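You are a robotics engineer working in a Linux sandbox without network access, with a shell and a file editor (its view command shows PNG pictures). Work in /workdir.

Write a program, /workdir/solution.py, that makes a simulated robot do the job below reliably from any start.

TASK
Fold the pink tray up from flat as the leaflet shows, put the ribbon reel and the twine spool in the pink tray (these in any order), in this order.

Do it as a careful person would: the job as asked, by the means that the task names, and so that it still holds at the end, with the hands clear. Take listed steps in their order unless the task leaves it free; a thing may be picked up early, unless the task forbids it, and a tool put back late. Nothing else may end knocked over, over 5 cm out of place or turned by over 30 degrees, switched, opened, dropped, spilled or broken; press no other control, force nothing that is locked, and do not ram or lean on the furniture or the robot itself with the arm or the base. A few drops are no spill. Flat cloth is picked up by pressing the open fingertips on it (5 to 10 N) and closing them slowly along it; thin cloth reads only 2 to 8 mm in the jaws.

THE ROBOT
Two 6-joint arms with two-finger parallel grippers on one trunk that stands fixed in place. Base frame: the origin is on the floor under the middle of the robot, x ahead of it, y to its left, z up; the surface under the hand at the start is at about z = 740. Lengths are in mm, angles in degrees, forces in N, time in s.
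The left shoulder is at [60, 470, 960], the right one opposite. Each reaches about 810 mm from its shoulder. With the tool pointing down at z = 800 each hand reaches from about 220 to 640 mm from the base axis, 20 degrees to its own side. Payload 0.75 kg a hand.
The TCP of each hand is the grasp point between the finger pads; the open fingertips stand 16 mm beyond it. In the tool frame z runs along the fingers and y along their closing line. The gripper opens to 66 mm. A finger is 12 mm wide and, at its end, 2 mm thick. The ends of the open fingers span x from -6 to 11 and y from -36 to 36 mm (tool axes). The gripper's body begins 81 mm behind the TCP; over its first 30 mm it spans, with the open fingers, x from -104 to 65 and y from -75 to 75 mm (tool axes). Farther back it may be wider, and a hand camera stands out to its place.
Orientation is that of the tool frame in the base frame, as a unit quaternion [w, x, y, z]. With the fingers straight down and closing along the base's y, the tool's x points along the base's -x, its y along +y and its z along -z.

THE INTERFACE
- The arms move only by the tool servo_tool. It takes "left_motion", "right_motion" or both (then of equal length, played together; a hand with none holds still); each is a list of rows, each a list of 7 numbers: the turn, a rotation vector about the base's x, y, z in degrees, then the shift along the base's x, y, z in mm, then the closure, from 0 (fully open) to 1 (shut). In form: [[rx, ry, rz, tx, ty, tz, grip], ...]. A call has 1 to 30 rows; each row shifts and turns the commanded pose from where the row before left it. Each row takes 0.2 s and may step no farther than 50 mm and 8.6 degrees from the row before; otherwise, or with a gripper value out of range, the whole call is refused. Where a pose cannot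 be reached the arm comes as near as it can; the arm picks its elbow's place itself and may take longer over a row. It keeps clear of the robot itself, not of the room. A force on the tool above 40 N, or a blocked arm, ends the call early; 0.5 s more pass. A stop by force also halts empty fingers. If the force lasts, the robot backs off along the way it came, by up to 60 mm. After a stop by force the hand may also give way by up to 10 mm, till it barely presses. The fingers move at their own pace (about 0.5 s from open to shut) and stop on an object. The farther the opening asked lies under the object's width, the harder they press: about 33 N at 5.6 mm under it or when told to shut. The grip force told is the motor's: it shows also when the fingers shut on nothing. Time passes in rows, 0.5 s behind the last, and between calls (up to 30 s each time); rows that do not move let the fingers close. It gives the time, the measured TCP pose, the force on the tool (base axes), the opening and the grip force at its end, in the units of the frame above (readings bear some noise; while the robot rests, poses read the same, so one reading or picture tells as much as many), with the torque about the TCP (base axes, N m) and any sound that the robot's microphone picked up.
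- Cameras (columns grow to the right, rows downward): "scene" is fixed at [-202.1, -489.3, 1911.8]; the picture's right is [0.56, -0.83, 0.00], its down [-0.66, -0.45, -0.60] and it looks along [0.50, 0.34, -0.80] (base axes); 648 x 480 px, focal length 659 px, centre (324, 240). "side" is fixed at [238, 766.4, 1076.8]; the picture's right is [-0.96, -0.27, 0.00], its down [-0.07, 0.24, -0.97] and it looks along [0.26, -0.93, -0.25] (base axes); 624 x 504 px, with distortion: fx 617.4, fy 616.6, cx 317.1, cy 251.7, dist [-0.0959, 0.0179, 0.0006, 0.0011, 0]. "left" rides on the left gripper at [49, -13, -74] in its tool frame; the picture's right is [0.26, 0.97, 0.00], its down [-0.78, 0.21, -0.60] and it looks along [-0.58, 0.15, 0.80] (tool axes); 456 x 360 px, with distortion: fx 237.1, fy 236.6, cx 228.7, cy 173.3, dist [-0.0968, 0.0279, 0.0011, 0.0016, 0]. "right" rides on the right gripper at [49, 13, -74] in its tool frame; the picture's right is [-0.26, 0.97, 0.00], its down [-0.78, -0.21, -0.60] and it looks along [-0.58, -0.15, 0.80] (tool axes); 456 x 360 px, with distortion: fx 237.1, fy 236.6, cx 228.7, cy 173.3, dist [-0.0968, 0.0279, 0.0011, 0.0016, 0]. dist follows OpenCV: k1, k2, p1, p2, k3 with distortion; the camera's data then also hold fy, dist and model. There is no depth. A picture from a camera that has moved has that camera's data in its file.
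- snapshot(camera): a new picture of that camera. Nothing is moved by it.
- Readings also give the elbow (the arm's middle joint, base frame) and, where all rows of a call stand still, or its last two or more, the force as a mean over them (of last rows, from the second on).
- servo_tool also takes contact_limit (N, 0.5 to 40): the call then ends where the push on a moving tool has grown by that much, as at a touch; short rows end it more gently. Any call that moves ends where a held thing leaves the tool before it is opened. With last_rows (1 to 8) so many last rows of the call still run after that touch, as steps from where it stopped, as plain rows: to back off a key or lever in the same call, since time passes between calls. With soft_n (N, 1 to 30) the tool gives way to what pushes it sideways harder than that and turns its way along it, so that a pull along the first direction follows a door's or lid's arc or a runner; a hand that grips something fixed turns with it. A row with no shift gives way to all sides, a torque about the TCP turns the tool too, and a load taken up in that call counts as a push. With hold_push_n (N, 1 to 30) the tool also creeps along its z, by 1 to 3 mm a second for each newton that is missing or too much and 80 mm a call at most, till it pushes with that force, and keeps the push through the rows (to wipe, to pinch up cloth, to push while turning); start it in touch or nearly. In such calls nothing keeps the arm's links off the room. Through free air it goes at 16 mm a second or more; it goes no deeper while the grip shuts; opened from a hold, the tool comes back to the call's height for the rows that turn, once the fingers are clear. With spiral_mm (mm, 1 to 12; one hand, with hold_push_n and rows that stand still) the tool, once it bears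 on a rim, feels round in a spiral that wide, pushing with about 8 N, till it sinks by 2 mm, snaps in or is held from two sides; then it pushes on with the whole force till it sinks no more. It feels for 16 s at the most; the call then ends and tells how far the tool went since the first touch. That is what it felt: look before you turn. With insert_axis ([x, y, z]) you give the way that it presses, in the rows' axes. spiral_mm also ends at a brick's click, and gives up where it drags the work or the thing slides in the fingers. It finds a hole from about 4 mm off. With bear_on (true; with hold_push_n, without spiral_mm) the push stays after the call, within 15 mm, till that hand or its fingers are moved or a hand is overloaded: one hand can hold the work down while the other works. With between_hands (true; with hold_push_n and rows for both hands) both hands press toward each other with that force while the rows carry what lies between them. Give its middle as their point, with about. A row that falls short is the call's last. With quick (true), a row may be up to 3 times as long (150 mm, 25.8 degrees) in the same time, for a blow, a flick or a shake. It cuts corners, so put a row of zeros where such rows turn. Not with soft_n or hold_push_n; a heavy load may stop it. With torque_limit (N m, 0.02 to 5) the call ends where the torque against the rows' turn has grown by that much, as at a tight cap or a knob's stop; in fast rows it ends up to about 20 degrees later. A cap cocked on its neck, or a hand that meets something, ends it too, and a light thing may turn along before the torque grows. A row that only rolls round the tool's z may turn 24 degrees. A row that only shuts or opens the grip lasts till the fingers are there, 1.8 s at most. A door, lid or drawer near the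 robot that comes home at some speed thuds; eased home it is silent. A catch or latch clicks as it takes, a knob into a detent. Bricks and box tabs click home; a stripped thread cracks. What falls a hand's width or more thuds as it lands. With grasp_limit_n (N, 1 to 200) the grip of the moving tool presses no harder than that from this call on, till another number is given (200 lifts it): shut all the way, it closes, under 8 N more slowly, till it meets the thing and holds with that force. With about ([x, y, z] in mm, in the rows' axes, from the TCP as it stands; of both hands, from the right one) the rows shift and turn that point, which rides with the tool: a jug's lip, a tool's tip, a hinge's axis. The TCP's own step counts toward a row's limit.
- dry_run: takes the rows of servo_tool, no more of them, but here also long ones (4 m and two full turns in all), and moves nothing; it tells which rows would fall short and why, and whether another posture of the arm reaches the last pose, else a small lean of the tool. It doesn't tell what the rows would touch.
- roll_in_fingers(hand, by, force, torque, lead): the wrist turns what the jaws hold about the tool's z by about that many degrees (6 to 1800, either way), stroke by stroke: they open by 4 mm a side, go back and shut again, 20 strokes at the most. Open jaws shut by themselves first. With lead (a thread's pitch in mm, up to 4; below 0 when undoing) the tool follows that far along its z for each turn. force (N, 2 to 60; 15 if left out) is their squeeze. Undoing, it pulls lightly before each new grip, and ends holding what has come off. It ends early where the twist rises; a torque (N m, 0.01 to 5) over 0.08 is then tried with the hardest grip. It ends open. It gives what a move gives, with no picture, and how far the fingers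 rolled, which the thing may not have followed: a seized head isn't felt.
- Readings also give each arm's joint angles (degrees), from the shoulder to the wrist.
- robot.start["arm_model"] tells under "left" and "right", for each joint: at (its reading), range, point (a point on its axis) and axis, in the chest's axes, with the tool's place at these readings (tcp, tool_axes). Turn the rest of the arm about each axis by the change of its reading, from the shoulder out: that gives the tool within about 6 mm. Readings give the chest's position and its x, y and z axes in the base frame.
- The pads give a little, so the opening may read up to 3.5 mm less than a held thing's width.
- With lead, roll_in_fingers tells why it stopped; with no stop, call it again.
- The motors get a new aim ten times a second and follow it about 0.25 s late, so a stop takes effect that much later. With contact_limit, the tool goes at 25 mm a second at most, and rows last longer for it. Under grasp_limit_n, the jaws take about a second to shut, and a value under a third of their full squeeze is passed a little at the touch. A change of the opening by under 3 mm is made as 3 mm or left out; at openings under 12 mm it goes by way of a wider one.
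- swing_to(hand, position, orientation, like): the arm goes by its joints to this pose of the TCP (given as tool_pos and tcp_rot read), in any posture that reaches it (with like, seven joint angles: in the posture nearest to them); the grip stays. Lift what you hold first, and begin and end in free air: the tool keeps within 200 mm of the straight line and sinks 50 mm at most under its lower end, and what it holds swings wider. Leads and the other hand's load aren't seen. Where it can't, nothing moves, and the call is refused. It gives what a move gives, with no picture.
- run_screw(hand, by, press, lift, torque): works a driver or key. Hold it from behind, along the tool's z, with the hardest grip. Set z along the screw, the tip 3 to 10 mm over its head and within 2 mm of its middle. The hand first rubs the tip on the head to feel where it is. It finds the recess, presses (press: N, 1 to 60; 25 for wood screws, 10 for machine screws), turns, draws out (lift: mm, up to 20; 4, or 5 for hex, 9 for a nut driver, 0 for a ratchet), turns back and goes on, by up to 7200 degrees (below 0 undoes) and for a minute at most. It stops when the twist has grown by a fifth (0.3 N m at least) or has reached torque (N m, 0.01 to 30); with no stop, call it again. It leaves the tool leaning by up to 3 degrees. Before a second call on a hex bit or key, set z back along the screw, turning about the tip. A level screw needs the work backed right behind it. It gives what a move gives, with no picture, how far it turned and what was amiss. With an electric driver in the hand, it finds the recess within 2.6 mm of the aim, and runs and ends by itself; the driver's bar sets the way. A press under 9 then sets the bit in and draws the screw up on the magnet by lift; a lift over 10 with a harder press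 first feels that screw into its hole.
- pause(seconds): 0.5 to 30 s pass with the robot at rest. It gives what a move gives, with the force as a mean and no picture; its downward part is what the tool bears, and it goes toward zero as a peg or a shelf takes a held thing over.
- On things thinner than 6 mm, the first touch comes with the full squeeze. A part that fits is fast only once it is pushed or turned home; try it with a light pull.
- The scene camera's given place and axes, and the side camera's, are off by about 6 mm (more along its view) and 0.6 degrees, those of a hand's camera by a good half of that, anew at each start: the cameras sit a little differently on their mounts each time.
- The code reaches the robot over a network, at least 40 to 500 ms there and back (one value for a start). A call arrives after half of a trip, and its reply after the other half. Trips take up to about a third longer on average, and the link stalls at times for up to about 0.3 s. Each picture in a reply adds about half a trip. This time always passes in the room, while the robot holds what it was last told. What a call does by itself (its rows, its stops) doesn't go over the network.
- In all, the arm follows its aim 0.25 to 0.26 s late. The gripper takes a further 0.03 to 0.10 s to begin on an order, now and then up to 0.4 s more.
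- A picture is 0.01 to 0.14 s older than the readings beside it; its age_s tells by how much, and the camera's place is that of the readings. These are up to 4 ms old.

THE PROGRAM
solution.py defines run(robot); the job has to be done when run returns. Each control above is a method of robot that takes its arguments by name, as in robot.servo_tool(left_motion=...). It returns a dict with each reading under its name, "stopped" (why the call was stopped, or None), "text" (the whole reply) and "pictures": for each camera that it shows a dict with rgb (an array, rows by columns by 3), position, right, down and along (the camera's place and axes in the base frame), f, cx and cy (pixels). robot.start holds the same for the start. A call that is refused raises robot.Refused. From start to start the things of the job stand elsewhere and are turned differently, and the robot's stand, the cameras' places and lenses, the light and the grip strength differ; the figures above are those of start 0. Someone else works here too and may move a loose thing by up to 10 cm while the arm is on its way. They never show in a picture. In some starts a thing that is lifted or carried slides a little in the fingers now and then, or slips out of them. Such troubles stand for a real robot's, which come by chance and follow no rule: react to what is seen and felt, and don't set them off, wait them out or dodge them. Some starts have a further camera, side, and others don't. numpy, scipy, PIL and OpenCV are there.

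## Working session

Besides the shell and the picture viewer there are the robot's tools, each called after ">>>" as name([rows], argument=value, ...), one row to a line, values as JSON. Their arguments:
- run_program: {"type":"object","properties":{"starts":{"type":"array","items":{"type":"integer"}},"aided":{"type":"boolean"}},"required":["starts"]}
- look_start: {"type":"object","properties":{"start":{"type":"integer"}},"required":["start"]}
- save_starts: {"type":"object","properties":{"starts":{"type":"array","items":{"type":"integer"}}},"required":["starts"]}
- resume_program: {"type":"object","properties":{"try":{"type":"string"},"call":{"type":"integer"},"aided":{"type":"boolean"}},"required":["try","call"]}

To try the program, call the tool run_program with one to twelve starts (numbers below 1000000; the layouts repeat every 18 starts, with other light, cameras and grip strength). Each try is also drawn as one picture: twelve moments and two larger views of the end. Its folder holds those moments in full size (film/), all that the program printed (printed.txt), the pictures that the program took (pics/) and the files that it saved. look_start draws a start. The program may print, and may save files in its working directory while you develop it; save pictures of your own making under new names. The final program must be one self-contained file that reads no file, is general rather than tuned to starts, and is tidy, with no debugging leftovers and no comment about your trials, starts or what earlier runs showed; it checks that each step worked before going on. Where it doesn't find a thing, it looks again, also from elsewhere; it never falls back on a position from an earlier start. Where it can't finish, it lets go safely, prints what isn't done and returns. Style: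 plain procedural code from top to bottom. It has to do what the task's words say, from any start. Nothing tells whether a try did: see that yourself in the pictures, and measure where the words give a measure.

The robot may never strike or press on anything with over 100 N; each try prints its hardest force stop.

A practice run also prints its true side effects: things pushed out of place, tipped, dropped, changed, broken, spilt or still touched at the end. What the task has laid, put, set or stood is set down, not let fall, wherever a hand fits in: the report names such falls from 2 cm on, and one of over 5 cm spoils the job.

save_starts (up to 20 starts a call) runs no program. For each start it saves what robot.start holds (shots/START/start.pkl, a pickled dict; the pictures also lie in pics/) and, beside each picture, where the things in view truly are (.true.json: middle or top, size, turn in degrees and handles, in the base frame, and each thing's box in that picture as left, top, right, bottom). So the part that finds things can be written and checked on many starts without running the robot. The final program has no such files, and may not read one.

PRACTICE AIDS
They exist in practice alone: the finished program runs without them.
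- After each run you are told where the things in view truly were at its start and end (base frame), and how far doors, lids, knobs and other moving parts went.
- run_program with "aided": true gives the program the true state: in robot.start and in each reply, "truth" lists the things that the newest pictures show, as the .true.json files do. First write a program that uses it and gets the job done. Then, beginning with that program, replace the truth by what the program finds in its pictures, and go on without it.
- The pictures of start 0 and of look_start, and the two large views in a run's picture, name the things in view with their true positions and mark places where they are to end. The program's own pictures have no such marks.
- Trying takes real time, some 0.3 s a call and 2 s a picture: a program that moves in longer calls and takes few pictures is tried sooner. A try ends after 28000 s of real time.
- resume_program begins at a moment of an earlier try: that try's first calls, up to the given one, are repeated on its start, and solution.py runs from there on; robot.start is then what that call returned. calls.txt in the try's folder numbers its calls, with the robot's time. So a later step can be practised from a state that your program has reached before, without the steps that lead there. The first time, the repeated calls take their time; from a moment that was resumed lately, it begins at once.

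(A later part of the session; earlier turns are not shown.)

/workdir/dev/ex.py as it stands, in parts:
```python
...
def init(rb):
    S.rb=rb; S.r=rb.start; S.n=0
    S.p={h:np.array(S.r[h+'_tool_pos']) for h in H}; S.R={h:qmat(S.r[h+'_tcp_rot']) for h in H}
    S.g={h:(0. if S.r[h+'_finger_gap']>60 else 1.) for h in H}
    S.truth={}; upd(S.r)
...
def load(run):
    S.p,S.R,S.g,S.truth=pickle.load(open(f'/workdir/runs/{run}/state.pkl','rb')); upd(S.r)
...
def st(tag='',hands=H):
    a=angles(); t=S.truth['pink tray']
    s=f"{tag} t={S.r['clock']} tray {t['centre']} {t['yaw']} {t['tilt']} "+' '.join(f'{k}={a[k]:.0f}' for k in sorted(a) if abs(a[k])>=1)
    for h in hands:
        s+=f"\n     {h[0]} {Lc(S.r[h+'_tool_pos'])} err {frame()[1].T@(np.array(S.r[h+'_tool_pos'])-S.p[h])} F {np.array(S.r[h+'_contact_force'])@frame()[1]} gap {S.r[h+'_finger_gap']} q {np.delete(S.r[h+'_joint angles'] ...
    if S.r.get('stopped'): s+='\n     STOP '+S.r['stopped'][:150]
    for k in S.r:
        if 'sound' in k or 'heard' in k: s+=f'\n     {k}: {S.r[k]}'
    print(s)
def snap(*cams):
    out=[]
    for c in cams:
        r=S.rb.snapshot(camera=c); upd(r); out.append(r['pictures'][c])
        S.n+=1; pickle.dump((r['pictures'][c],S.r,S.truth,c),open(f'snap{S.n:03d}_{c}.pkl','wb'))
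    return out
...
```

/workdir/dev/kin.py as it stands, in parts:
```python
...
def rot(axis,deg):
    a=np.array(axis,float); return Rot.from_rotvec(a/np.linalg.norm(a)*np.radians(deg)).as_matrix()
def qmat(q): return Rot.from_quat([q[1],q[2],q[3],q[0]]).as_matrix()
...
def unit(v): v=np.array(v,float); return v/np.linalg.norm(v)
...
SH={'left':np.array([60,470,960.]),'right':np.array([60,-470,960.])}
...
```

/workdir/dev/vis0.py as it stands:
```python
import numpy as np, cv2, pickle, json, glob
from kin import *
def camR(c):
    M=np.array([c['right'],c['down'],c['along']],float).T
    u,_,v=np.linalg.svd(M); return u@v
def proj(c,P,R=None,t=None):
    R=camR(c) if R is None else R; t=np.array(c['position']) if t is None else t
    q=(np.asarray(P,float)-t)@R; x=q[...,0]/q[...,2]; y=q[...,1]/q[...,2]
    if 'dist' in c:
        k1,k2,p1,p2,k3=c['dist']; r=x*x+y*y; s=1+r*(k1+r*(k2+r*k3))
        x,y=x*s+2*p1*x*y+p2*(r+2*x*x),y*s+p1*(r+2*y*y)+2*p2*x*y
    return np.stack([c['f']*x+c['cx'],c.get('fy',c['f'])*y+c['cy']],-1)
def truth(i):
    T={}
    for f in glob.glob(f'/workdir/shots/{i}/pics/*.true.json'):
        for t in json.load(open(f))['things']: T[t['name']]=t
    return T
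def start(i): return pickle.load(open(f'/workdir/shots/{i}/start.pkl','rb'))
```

View /workdir/tmp/a.png

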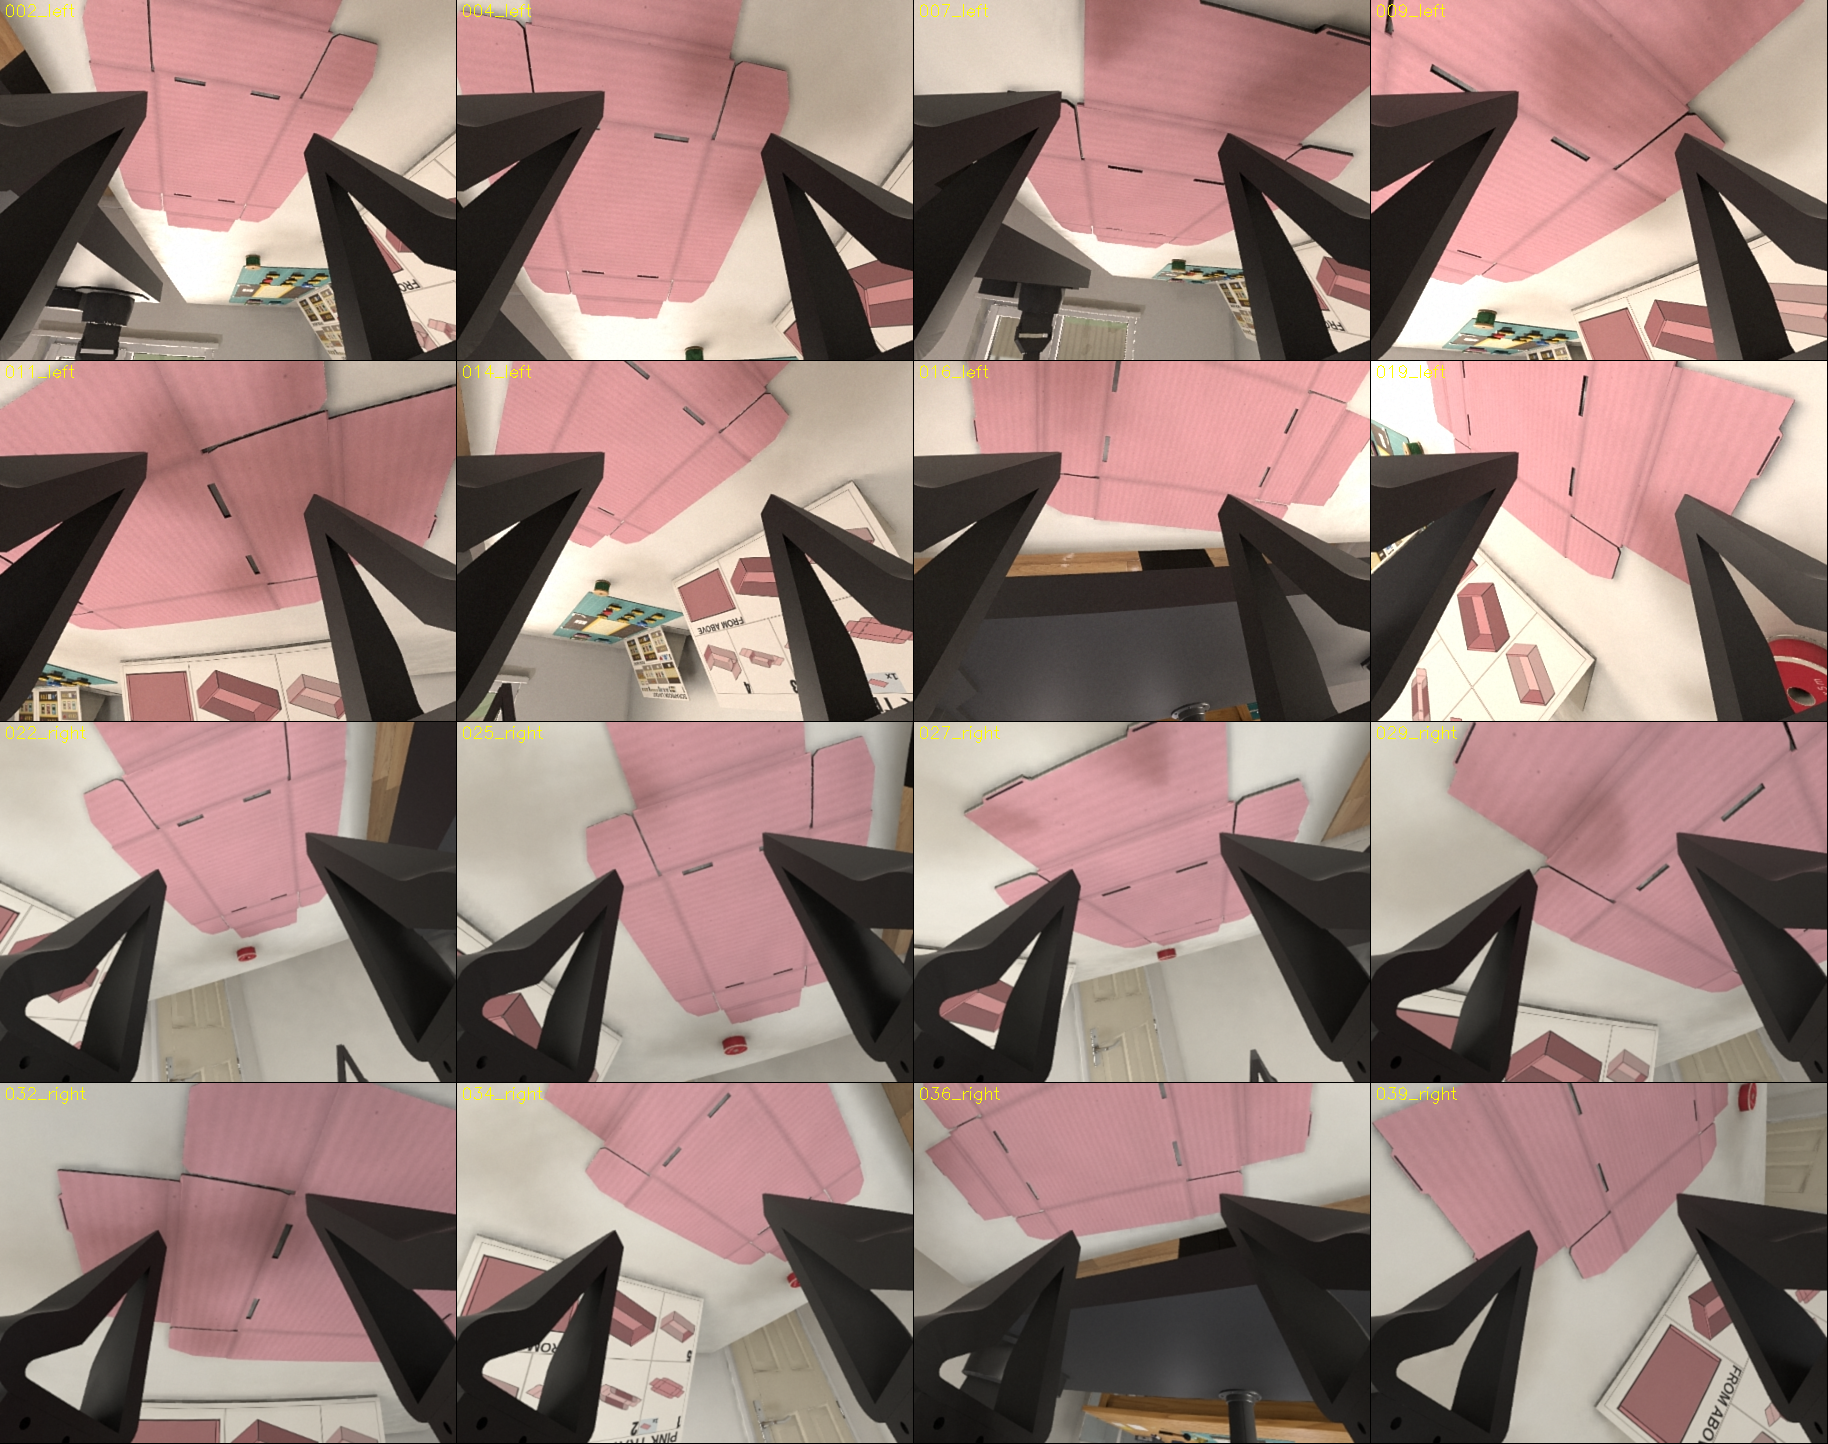

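```bash
cd /workdir; cat > tmp/r.py <<'EOF'
import sys; sys.path.insert(0,'dev')
from vis0 import *
out=[]
for i in (16,3):
    T=truth(i); s=start(i); c=s['pictures']['scene']
    P=np.array([[*T[n]['centre'][:2]] for n in T if n.endswith('inner wall')])
    u=unit(P[0]-P[1]); v=np.array([-u[1],u[0]]); c0=P.mean(0)
    k=3
    U,V=np.meshgrid(np.arange(-260*k,260*k)/k,np.arange(-150*k,150*k)/k)
    X=np.dstack([c0+U[...,None]*u+V[...,None]*v,U*0+743])
    px=proj(c,X).astype(np.float32)-.5
    im=cv2.remap(c['rgb'][...,::-1].copy(),px[...,0],px[...,1],cv2.INTER_CUBIC)
    for a in range(-240,241,20):
        cv2.line(im,((a+260)*k,0),((a+260)*k,12),(255,0,0)); cv2.putText(im,str(a),((a+260)*k-12,26),0,.4,(255,0,0))
    for a in range(-140,141,20):
        cv2.line(im,(0,(a+150)*k),(12,(a+150)*k),(255,0,0)); cv2.putText(im,str(a),(14,(a+150)*k+4),0,.4,(255,0,0))
    out.append(im)
cv2.imwrite('tmp/a.png',np.vstack(out))
EOF
python3 tmp/r.py
```

```text
(no output)
```

View /workdir/tmp/a.png

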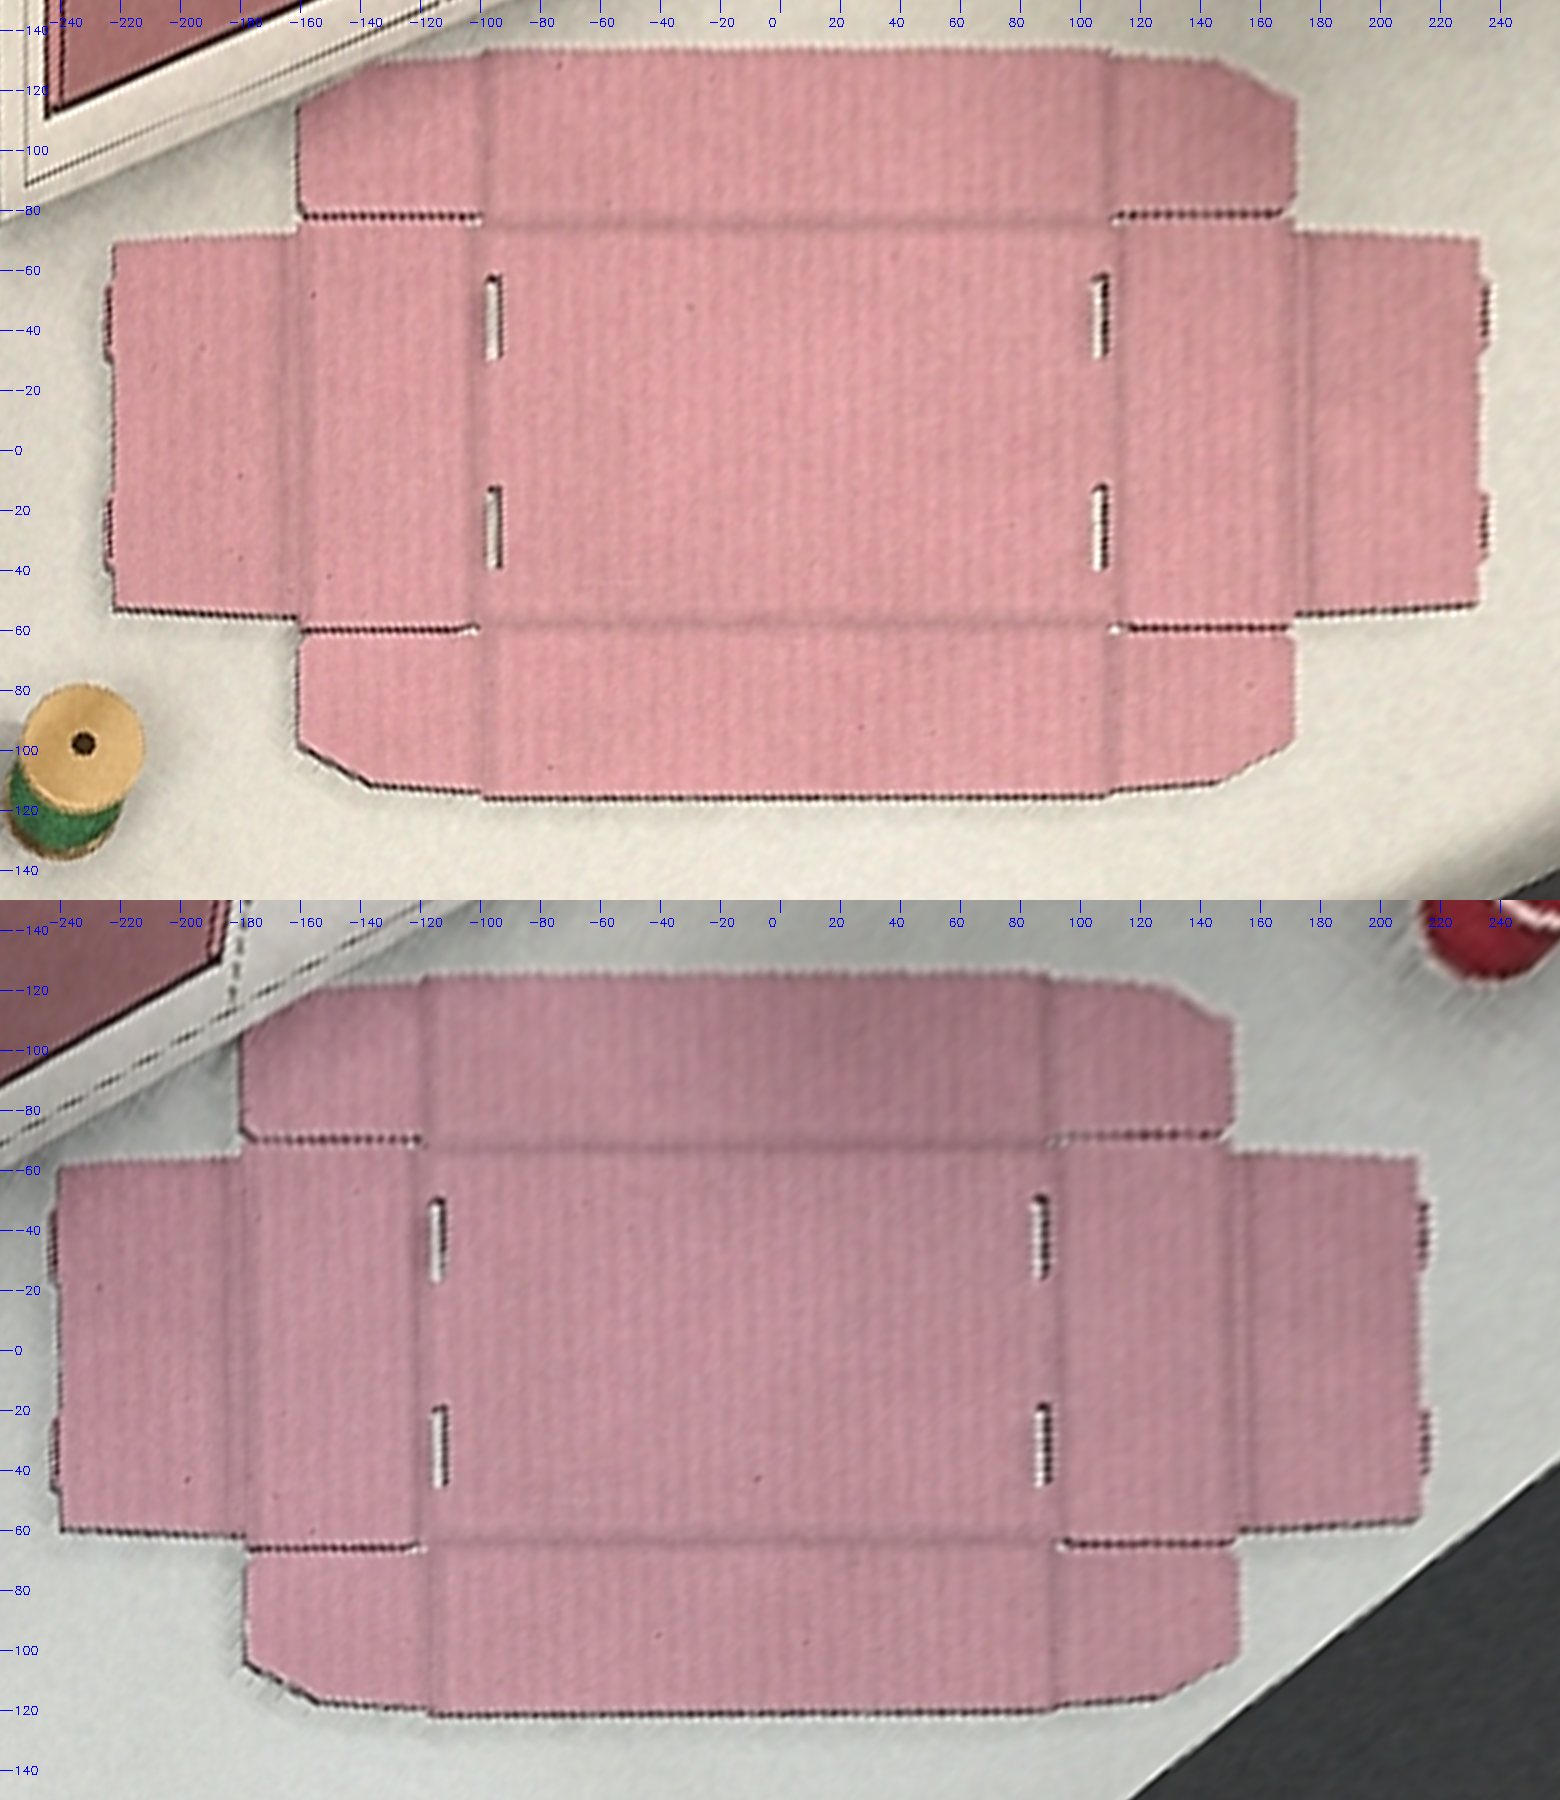

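```bash
cd /workdir; cat > dev/vis1.py <<'EOF'
from vis0 import *
from scipy.optimize import least_squares
from scipy import ndimage as ndi
G0=dict(wv=125.,eu=105.,ev=123.,c1u=141.5,c1v=120.5,e2=166.5,c2v=107.5,iv0=64.,iv1=61.,iu=228.3,su0=98.8,su1=103.5,sv0=21.3,sv1=49.,e3=72.)
def segs(g):
    # one quadrant (v=x, u=y); pink lies on the left of each run
    q=[((g['wv'],0),(g['wv'],g['eu']-2)),((g['ev'],g['eu']+2),(g['c1v'],g['c1u'])),((g['c1v'],g['c1u']),(g['c2v'],g['e2'])),((g['c2v'],g['e2']),(g['e3']+2,g['e2'])),
       ((g['iv0'],172),(g['iv1'],g['iu'])),((g['iv1'],g['iu']),(50,g['iu'])),((20,g['iu']),(0,g['iu'])),
       ((g['sv0'],g['su0']),(g['sv0'],g['su1'])),((g['sv0'],g['su1']),(g['sv1'],g['su1'])),((g['sv1'],g['su1']),(g['sv1'],g['su0'])),((g['sv1'],g['su0']),(g['sv0'],g['su0']))]
    return q
NP=[14,6,5,6,9,2,3,1,4,1,4]
def edgepts(g):
    P=[];N=[]
    for (a,b),n in zip(segs(g),NP):
        a=np.array(a);b=np.array(b);d=unit(b-a)
        for s in (np.arange(n)+.5)/n:
            for m in ((1,1),(1,-1),(-1,1),(-1,-1)):
                P.append([*((a+(b-a)*s)*m),3]); N.append([*(np.array([d[1],-d[0]])*m),0])
    return np.array(P),np.array(N)
def pinkness(rgb):
    f=rgb.astype(np.float32); s=f.sum(2)
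    r=np.log((f[...,0]+4)/(f[...,1]+4))
    b=(s>300)
    k=np.percentile(r[b],20) if b.sum()>500 else 0
    p=f[...,0]-np.exp(k)*f[...,1]
    dark=cv2.morphologyEx((f.max(2)<95).astype(np.uint8),cv2.MORPH_OPEN,np.ones((7,7),np.uint8))
    return p,cv2.dilate(dark,np.ones((5,5),np.uint8))
def measure(c,pk,R,t,P,N,rng):
    p,dark=pk
    a=proj(c,P,R,t); tan=proj(c,P+np.cross([0,0,1],N),R,t)-a; tan/=np.linalg.norm(tan,axis=1)[:,None]
    n=np.stack([tan[:,1],-tan[:,0]],1); n*=np.sign(((proj(c,P+N,R,t)-a)*n).sum(1))[:,None]
    q=(P-t)@R
    ok=(q[:,2]>20)&(np.hypot(q[:,0],q[:,1])<1.5*q[:,2])&(a[:,0]>4)&(a[:,1]>4)&(a[:,0]<p.shape[1]-4)&(a[:,1]<p.shape[0]-4)
    s=np.arange(-rng-2,rng+2.01,.5)
    X=a[:,None]+n[:,None]*s[None,:,None]-.5
    v=sum(ndi.map_coordinates(p,[X[...,1]+k*tan[:,None,1],X[...,0]+k*tan[:,None,0]],order=1,mode='nearest') for k in (-1,0,1))/3
    dk=ndi.map_coordinates(dark,[X[...,1],X[...,0]],order=0,mode='constant',cval=1)
    g=-ndi.gaussian_filter1d(v,1.5,axis=1,order=1)*2
    g[dk>0]=0; g[:,:3]=0; g[:,-3:]=0
    i=np.argmax(g*(1-.3*np.abs(s)/(rng+2)),1).clip(1,len(s)-2); r=np.arange(len(i))
    y0,y1,y2=g[r,i-1],g[r,i],g[r,i+1]
    d=s[i]+.5*np.clip(.5*(y0-y2)/np.minimum(y0-2*y1+y2,-1e-6),-1,1)
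    ok&=(y1>4)&(y0>0)&(y2>0)
    return ok,a+n*d[:,None],n
def fit(c,R,t,g=G0,rngs=(30,20,12,6,4,3),pk=None):
    pk=pk or pinkness(c['rgb']); P,N=edgepts(g); R0,t0=R,t
    x=np.zeros(6); piv=t0+R0[:,2]*100
    def pose(x):
        r=Rot.from_rotvec(x[:3]*np.pi/180).as_matrix(); return r@R0,piv+r@(t0-piv)+x[3:]
    for rng in rngs:
        ok,m,n=measure(c,pk,*pose(x),P,N,rng)
        def f(x): return np.r_[((proj(c,P[ok],*pose(x))-m[ok])*n[ok]).sum(1),x[:3]/4*rng/8,x[3:]/10*rng/8]
        x=least_squares(f,x,loss='cauchy',f_scale=rng/6).x
    e=f(x)[:-6]
    return *pose(x),(ok,m,n,e)
def draw(c,R,t,g=G0,info=None,k=2):
    im=cv2.resize(c['rgb'][...,::-1],None,fx=k,fy=k,interpolation=cv2.INTER_CUBIC); P,N=edgepts(g)
    for a in proj(c,P[((P-t)@R)[:,2]>30],R,t):
        if np.abs(a).max()<2000: cv2.circle(im,tuple((a*k).astype(int)),1,(255,0,0),-1)
    if info:
        for a in info[1][info[0]]: cv2.circle(im,tuple((a*k).astype(int)),1,(0,255,0),-1)
    return im
def trayframe(T):
    P=np.array([T[n]['centre'][:2] for n in T if 'pivot' in T[n]]); 
    u=np.array([T[n]['centre'][:2] for n in T if n.endswith('inner wall')]); u=unit(u[0]-u[1]); u*=np.sign(u[1])
    return np.r_[P.mean(0),740.],np.array([[u[1],u[0],0],[-u[0],u[1],0],[0,0,1]])
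EOF
cat > tmp/r.py <<'EOF'
import sys; sys.path.insert(0,'dev')
from vis1 import *
np.set_printoptions(precision=1,suppress=True,linewidth=200)
ims=[];D=[]
for f in sorted(glob.glob('runs/005*/snap*.pkl')):
    c,r,T,h=pickle.load(open(f,'rb'))
    if h not in SH: continue
    o,F=trayframe(T); R0=F.T@camR(c); t0=F.T@(c['position']-o)
    R,t,info=fit(c,R0,t0)
    dR=R@R0.T; tcp=F.T@(r[h+'_tool_pos']-o); Rt=F.T@qmat(r[h+'_tcp_rot'])
    print(h,info[0].sum(),np.median(abs(info[3])).round(2),'rot(tool)',np.degrees(Rot.from_matrix(dR).as_rotvec())@Rt,'rot',np.degrees(Rot.from_matrix(dR).as_rotvec()),'dTCP',t+dR@(tcp-t0)-tcp,np.delete(r[h+'_joint angles'],2))
    ims.append(draw(c,R,t,info=info,k=1)); D.append((c,R,t))
cv2.imwrite('tmp/a.png',np.vstack([np.hstack(ims[i:i+4]) for i in range(0,16,4)]))
# bundle: outline
g=dict(G0); keys=[k for k in g if k not in('wv','eu','e3')]
for it in range(3):
    M=[]
    for c,R,t in D:
        R,t,info=fit(c,R,t,g,(4,3)); M.append((c,R,t,info))
    def f(x):
        gg={**g,**dict(zip(keys,x))}; P,N=edgepts(gg); o=[]
        for j,(c,R,t,(ok,m,n,e)) in enumerate(M):
            y=x[len(keys)+6*j:][:6]
            o.append(((proj(c,P[ok],Rot.from_rotvec(y[:3]/57).as_matrix()@R,t+y[3:])-m[ok])*n[ok]).sum(1))
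        return np.concatenate(o+[(x[:len(keys)]-[G0[k] for k in keys])*.3])
    s=least_squares(f,np.r_[[g[k] for k in keys],np.zeros(6*len(M))],loss='cauchy',f_scale=.5,max_nfev=8)
    g.update(zip(keys,s.x)); print({k:round(float(v),1) for k,v in g.items()},np.median(abs(s.fun)))
EOF
python3 tmp/r.py
```

```text
left 149 0.17 rot(tool) [-2.5  2.3  4.9] rot [ 2.3 -4.  -3.8] dTCP [ -1.8 -12.7  -2.8] [ 27.2  11.4 113.8  23.9  51.8 -84. ]
left 139 0.23 rot(tool) [-3.5  1.3  4.5] rot [ 1.2 -3.5 -4.6] dTCP [  0.4 -15.9  -3. ] [ 35.7  24.8  98.3   0.5  58.2 -61.3]
left 143 0.12 rot(tool) [-0.7  3.1  5.3] rot [ 3.  -3.2 -4.3] dTCP [-6.5 -9.5 -4.9] [  18.    21.1  126.3   50.1   39.6 -120.3]
left 96 0.12 rot(tool) [-3.  -0.9  5.3] rot [ 1.1 -3.8 -4.7] dTCP [  3.  -15.9  -2.7] [ 34.   25.3 110.3   9.2  37.6 -40. ]
left 94 0.14 rot(tool) [-0.4 -3.   5.7] rot [-0.4 -3.2 -5.6] dTCP [  3.2 -16.5  -1.3] [ 47.3  17.5 125.3  -3.3  29.   12.5]
left 118 0.13 rot(tool) [-3.1 -0.3  4.9] rot [ 2.  -4.  -3.7] dTCP [  3.1 -13.5   0.7] [ 33.7   3.2 114.8  14.3  48.2 -41.4]
left 108 0.09 rot(tool) [0.9 3.3 4.2] rot [ 1.  -4.  -3.6] dTCP [-7.8 -9.2 -5.3] [  40.6   13.    98.2    9.    64.4 -149.2]
left 102 0.13 rot(tool) [-3.5  0.5  4.8] rot [ 3.5 -3.  -3.8] dTCP [ -4.1  -3.7 -12.5] [ 10.6  20.4 122.9  60.4  53.8 -42.3]
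right 138 0.12 rot(tool) [-3.  -2.8  4.1] rot [ 2.7  4.2 -3. ] dTCP [ 3.4 -6.   9.1] [ 49.6  18.  103.6  15.8  44.4 -43.3]
right 142 0.14 rot(tool) [-5.  -2.7  2.5] rot [ 2.6  5.  -2.6] dTCP [-1.2 -5.8  7.9] [ 50.6  35.9  79.2   0.3  66.  -32.6]
right 146 0.16 rot(tool) [-0.1 -3.   5.3] rot [ 2.9  2.7 -4.6] dTCP [12.4 -4.8  7.7] [ 46.5  23.2 122.8  59.4  20.5 -90.9]
right 82 0.07 rot(tool) [-4.   0.2  4.5] rot [ 2.1  4.1 -3.8] dTCP [ 0.3 -7.5  5.6] [51.6 34.3 93.6  0.6 43.2 -1.7]
right 93 0.11 rot(tool) [-2.5  3.5  4.4] rot [ 1.   4.6 -4. ] dTCP [-3.  -8.1  4.6] [65.3 34.  96.1 -9.3 44.6 48.2]
right 141 0.14 rot(tool) [-4.1  0.6  4. ] rot [ 2.   4.8 -2.5] dTCP [-2.2 -8.7  6.1] [55.6 15.8 97.4 -1.  48.9  3. ]
right 131 0.13 rot(tool) [ 2.7 -5.4  2.3] rot [ 2.7  5.7 -1.4] dTCP [ 3.3 -3.1  8.6] [  55.6   29.2   73.3    4.4   69.8 -117.7]
right 109 0.06 rot(tool) [-3.8 -2.4  4.4] rot [ 3.7  1.3 -4.9] dTCP [14.4 -2.9 12.7] [ 39.3  19.5 126.9  91.   29.5 -36.3]
{'wv': 125.0, 'eu': 105.0, 'ev': 122.9, 'c1u': 142.7, 'c1v': 120.5, 'e2': 168.1, 'c2v': 107.1, 'iv0': 64.1, 'iv1': 61.0, 'iu': 230.1, 'su0': 99.8, 'su1': 104.4, 'sv0': 21.4, 'sv1': 49.0, 'e3': 72.0} 0.07261792229918307
{'wv': 125.0, 'eu': 105.0, 'ev': 122.9, 'c1u': 142.7, 'c1v': 120.5, 'e2': 168.1, 'c2v': 107.0, 'iv0': 64.1, 'iv1': 61.0, 'iu': 230.1, 'su0': 99.9, 'su1': 104.5, 'sv0': 21.4, 'sv1': 48.9, 'e3': 72.0} 0.06988709485949576
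{'wv': 125.0, 'eu': 105.0, 'ev': 122.9, 'c1u': 142.7, 'c1v': 120.5, 'e2': 168.1, 'c2v': 107.0, 'iv0': 64.1, 'iv1': 61.0, 'iu': 230.1, 'su0': 99.9, 'su1': 104.5, 'sv0': 21.4, 'sv1': 48.9, 'e3': 72.0} 0.06956851287749569
```

View /workdir/tmp/a.png

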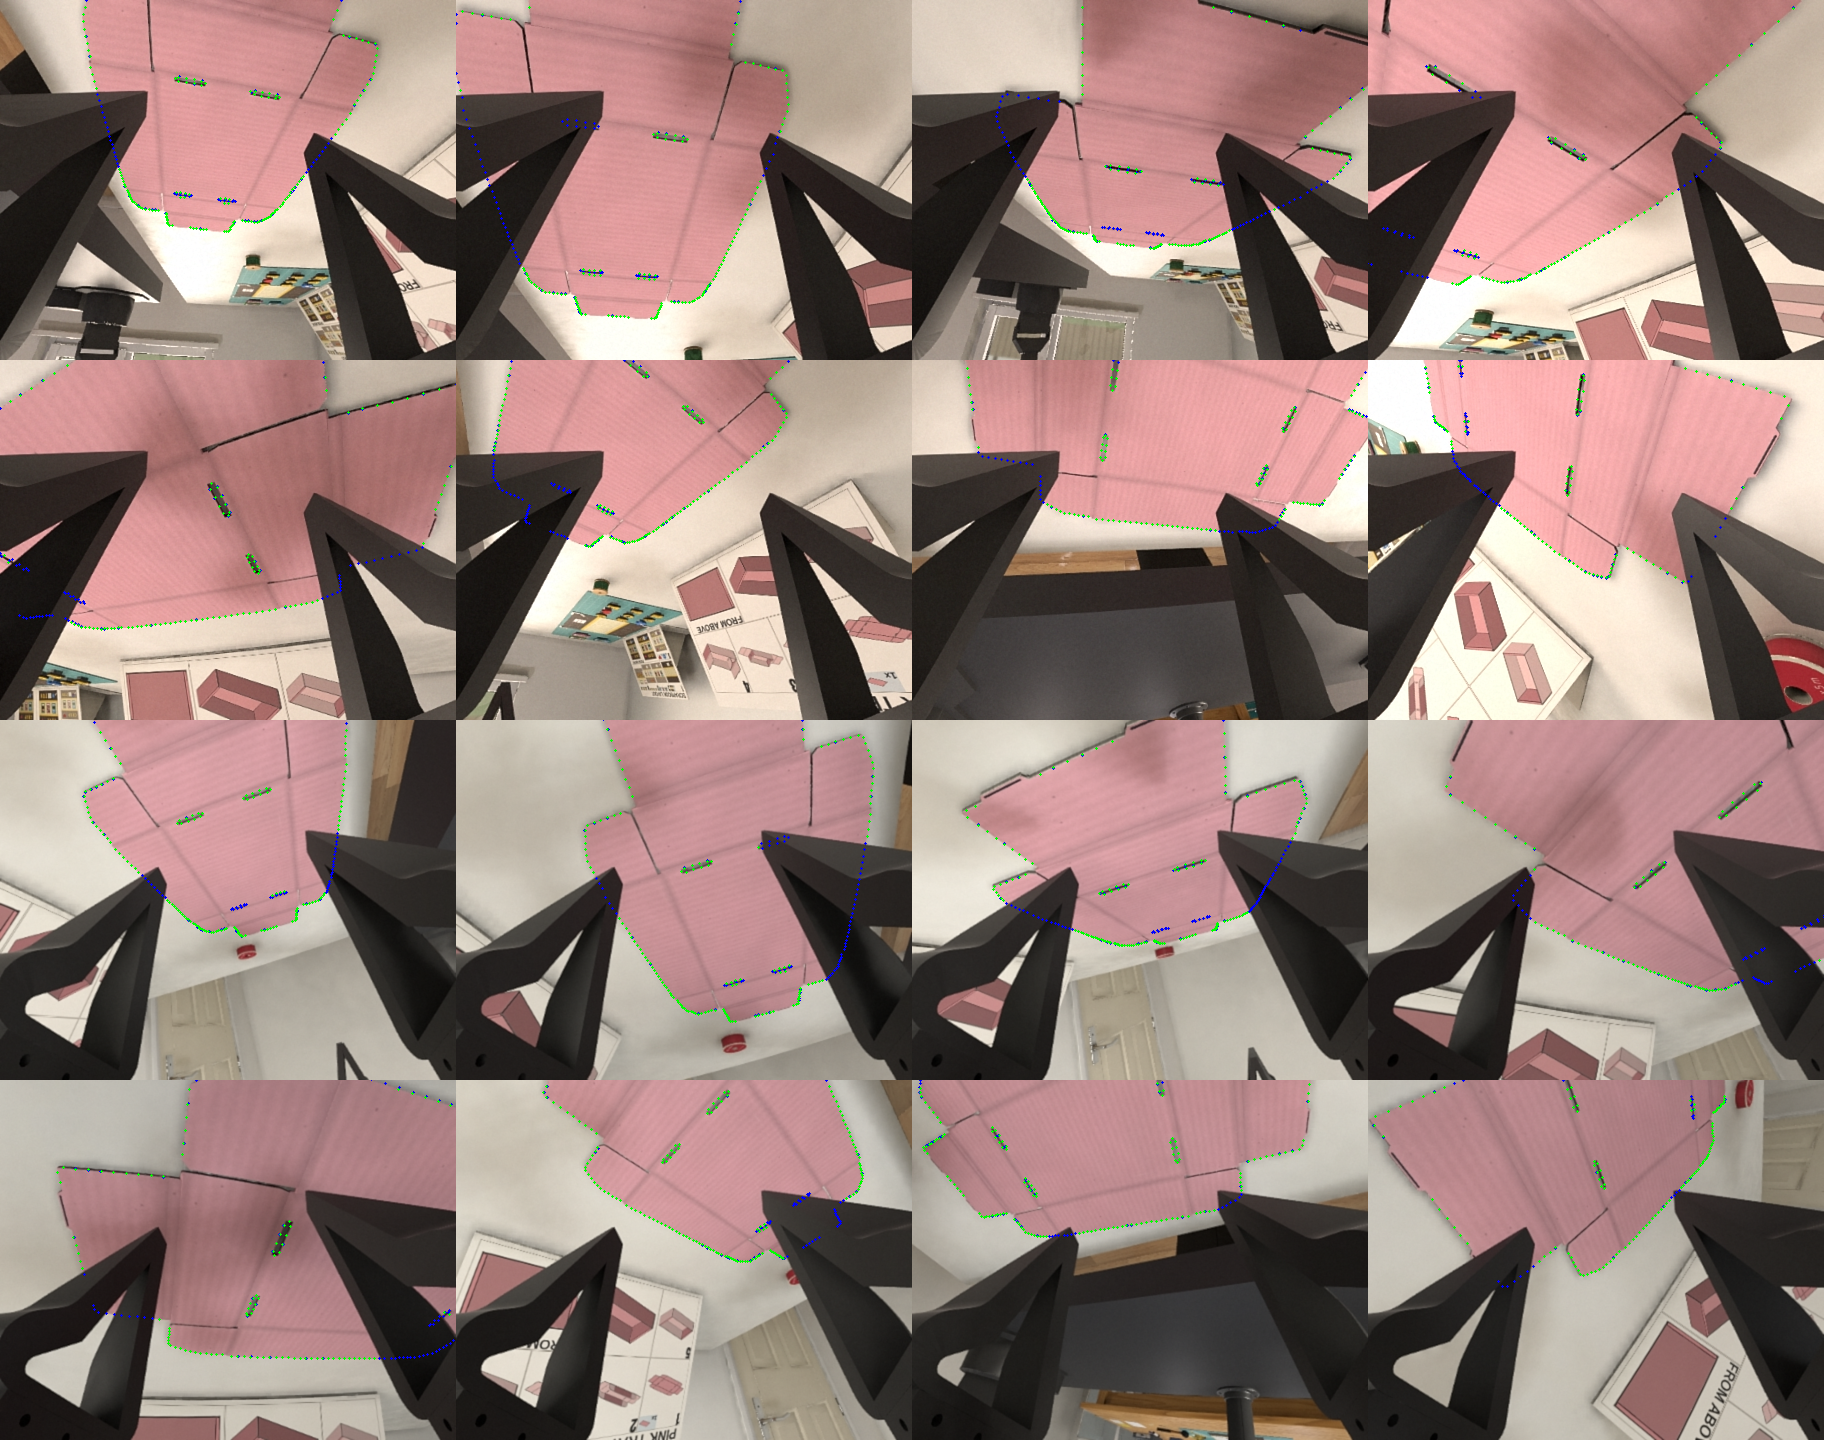

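```bash
cd /workdir; sed -i "s/^G0=.*/G0=dict(wv=125.,eu=105.,ev=122.9,c1u=142.7,c1v=120.5,e2=168.1,c2v=107.,iv0=64.1,iv1=61.,iu=230.1,su0=99.9,su1=104.5,sv0=21.4,sv1=48.9,e3=72.)/" dev/vis1.py
cat >> dev/kin.py <<'EOF'
def fk6(hand,q):
    """q in reading convention; returns p,R, joint points, joint axes"""
    g=-1 if hand=='left' else 1
    R=np.eye(3); p=SH[hand].copy(); pts=[]; ax=[]
    for a,d,qi in zip(([0,0,g],[0,1,0],[0,1,0],[0,0,g],[0,1,0],[0,0,g]),([0,0,0],[59.5,0,300],[0,0,200],[0,0,100],[0,0,104.7],[0,0,95]),q):
        pts.append(p); ax.append(R@a); R=R@rot(a,qi); p=p+R@d
    return p,R,np.array(pts),np.array(ax)
def gravity(hand,q):
    p,R,pts,ax=fk6(hand,q)
    com=[(pts[1]+pts[2])/2+.2*(pts[2]-pts[1]),(pts[2]+pts[3])/2,(pts[3]+pts[4])/2,pts[4]+.6*(pts[5]-pts[4]),p+R@[-20,0,-105]]
    m=[.8,.79,.32,.41,.9]
    return np.array([sum(ax[j]@np.cross(com[k]-pts[j],[0,0,-9.81*m[k]]) for k in range(max(j-1,0),5)) for j in range(6)])/1000
EOF
cat > tmp/r.py <<'EOF'
import sys; sys.path.insert(0,'dev')
from vis1 import *
np.set_printoptions(precision=2,suppress=True,linewidth=200)
D={'left':[],'right':[]}
for f in sorted(glob.glob('runs/005*/snap*.pkl')):
    c,r,T,h=pickle.load(open(f,'rb'))
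    if h not in SH: continue
    o,F=trayframe(T); R0=F.T@camR(c); t0=F.T@(c['position']-o)
    R,t,info=fit(c,R0,t0)
    Rt=qmat(r[h+'_tcp_rot']); p=np.array(r[h+'_tool_pos']); q=np.delete(r[h+'_joint angles'],2)
    print(h,fk6(h,q)[0]-p,Rt.T@(c['position']-p),(Rt.T@camR(c)).T.ravel().round(3).tolist(), gravity(h,q))
    D[h].append((q,F@R,F@t+o,Rt.T@camR(c),Rt.T@(c['position']-p)))
for h in D:
  for mode in (0,1,2):
    def f(x):
        o=[]
        for q,R,t,Rc,tc in D[h]:
            g=gravity(h,q)
            p,Rt,_,_=fk6(h,q+x[:6]+(mode>0)*x[12:18]*g+(mode>1)*x[18:24]*np.tanh(g/.05))
            Rm=Rt@Rot.from_rotvec(x[6:9]/57.3).as_matrix()@Rc; tm=p+Rt@(tc+x[9:12])
            tip=Rc.T@([0,0,16]-tc)
            o+=[np.r_[np.degrees(Rot.from_matrix(R@Rm.T).as_rotvec())*3,t+R@tip-tm-Rm@tip]]
        return np.r_[np.ravel(o),x[:6]/6,x[6:9]/.6,x[9:12]/6,x[12:18]/2,x[18:24]/2]
    s=least_squares(f,np.zeros(24)); print(h,s.x[:6],s.x[6:12],s.x[12:18],s.x[18:]); print(s.fun[:48].reshape(-1,6).std(0))
ims=[]
for n,(x,y) in (('004_left',(100,70)),('004_left',(280,115)),('025_right',(110,125)),('034_right',(280,90))):
    ims.append(cv2.resize((255*(cv2.imread(f'runs/005_start9/pics/{n}.png')[y:y+70,x:x+70]/255)**.6).astype(np.uint8),None,fx=7,fy=7,interpolation=cv2.INTER_CUBIC))
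cv2.imwrite('tmp/a.png',np.hstack(ims))
EOF
python3 tmp/r.py
```

```text
left [ 0.08 -0.29  0.16] [ 48.97 -12.78 -73.45] [0.256, 0.967, -0.001, -0.777, 0.206, -0.595, -0.575, 0.153, 0.804] [ 0.    8.02  4.58 -0.41  0.03  0.  ]
left [0.1  0.24 0.2 ] [ 48.71 -12.29 -72.85] [0.255, 0.967, -0.003, -0.779, 0.204, -0.593, -0.573, 0.153, 0.805] [ 0.    9.85  4.6  -0.14  0.06  0.  ]
left [0.27 0.29 0.11] [ 48.81 -12.55 -73.48] [0.258, 0.966, 0.0, -0.777, 0.208, -0.594, -0.574, 0.153, 0.804] [ 0.    7.81  3.03 -0.37 -0.37  0.  ]
left [ 0.04 -0.05  0.26] [ 48.67 -12.38 -73.74] [0.256, 0.967, -0.003, -0.777, 0.204, -0.595, -0.574, 0.154, 0.804] [ 0.    9.39  4.07 -0.14  0.25  0.  ]
left [-0.04 -0.05  0.  ] [ 48.29 -12.63 -73.7 ] [0.256, 0.967, -0.002, -0.777, 0.205, -0.595, -0.575, 0.154, 0.804] [ 0.    7.9   3.6   0.04  0.32 -0.  ]
left [0.06 0.05 0.21] [ 48.87 -12.25 -73.98] [0.254, 0.967, 0.001, -0.778, 0.205, -0.594, -0.575, 0.15, 0.804] [ 0.    7.42  5.19 -0.26  0.37  0.  ]
left [-0.07 -0.15  0.29] [ 49.33 -12.78 -73.41] [0.255, 0.967, 0.003, -0.775, 0.206, -0.598, -0.579, 0.15, 0.802] [ 0.    8.66  4.99 -0.24 -0.07 -0.03]
left [-0.59 -0.13 -0.02] [ 47.94 -12.18 -73.39] [0.264, 0.965, 0.001, -0.773, 0.212, -0.598, -0.577, 0.157, 0.802] [ 0.    8.14  3.45 -0.45 -0.42  0.12]
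right [-0.3   0.23 -0.04] [ 48.17  13.   -74.01] [-0.256, 0.967, -0.002, -0.774, -0.206, -0.599, -0.579, -0.152, 0.801] [ 0.    9.4   5.03 -0.25  0.36  0.  ]
right [-0.08 -0.05 -0.1 ] [ 47.83  12.48 -74.88] [-0.259, 0.966, 0.002, -0.775, -0.207, -0.597, -0.577, -0.156, 0.802] [ 0.   11.58  5.03 -0.09  0.13  0.  ]
right [ 0.29 -0.11 -0.09] [ 48.71  13.11 -73.89] [-0.26, 0.966, 0.002, -0.773, -0.207, -0.599, -0.578, -0.157, 0.8] [ 0.    8.62  3.56 -0.24 -0.03  0.  ]
right [-0.35  0.34  0.42] [ 48.04  12.83 -74.01] [-0.254, 0.967, -0.001, -0.775, -0.204, -0.598, -0.578, -0.151, 0.802] [ 0.   10.99  4.62 -0.01  0.34  0.  ]
right [0.19 0.17 0.07] [ 48.3   13.08 -74.27] [-0.257, 0.966, -0.001, -0.776, -0.206, -0.597, -0.577, -0.153, 0.803] [ 0.   10.73  4.38  0.18  0.21 -0.  ]
right [-0.17 -0.28 -0.33] [ 48.65  12.84 -74.79] [-0.256, 0.967, -0.002, -0.774, -0.207, -0.598, -0.579, -0.151, 0.801] [0.   9.54 5.48 0.02 0.5  0.  ]
right [-0.28 -0.02 -0.14] [ 48.99  12.09 -73.56] [-0.253, 0.967, -0.001, -0.774, -0.203, -0.599, -0.58, -0.151, 0.801] [ 0.   11.15  5.35 -0.23  0.06 -0.03]
right [-0.17 -0.08 -0.37] [ 48.14  13.01 -73.86] [-0.263, 0.965, -0.001, -0.775, -0.212, -0.596, -0.575, -0.156, 0.803] [ 0.    8.22  3.65 -0.23 -0.35  0.12]
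left [ 2.01 -0.86  1.39 -2.83 -3.27 -1.21] [ 0.05  0.07  0.03 -7.1   0.72  3.41] [0. 0. 0. 0. 0. 0.] [0. 0. 0. 0. 0. 0.]
[0.81 0.57 0.64 0.38 1.11 1.01]
left [ 1.99 -1.88  1.62 -2.65 -3.17 -1.15] [ 0.04  0.03  0.03 -7.17  0.82  4.12] [-0.    0.11 -0.06  0.92  0.12 -1.31] [0. 0. 0. 0. 0. 0.]
[0.91 0.42 0.36 0.41 1.08 0.69]
left [ 2.01 -1.51  1.47 -2.61 -3.23 -1.1 ] [ 0.   -0.04  0.03 -7.38  0.93  3.62] [ 0.    0.09 -0.05  0.05 -0.36 -0.11] [ 0.   -0.17  0.16  0.34  0.16 -0.52]
[0.85 0.33 0.43 0.41 0.97 0.72]
right [-2.39 -0.96  0.46  6.35  1.11 -2.37] [-0.2   0.05 -0.01  4.37 -1.23 -1.77] [0. 0. 0. 0. 0. 0.] [0. 0. 0. 0. 0. 0.]
[0.46 0.64 0.73 0.79 0.52 0.89]
right [-2.46 -1.3   0.96  6.57  1.26 -2.51] [-0.09  0.02 -0.01  4.07 -1.2  -1.23] [-0.    0.03 -0.09  0.95 -0.4  -0.14] [0. 0. 0. 0. 0. 0.]
[0.49 0.7  0.61 0.66 0.54 0.69]
right [-2.49 -1.14  0.82  6.66  1.3  -2.6 ] [-0.05 -0.   -0.01  3.86 -1.12 -1.41] [-0.    0.02 -0.08  0.04 -0.01  0.26] [ 0.   -0.13  0.09  0.24 -0.22 -0.14]
[0.41 0.66 0.53 0.74 0.5  0.74]
```

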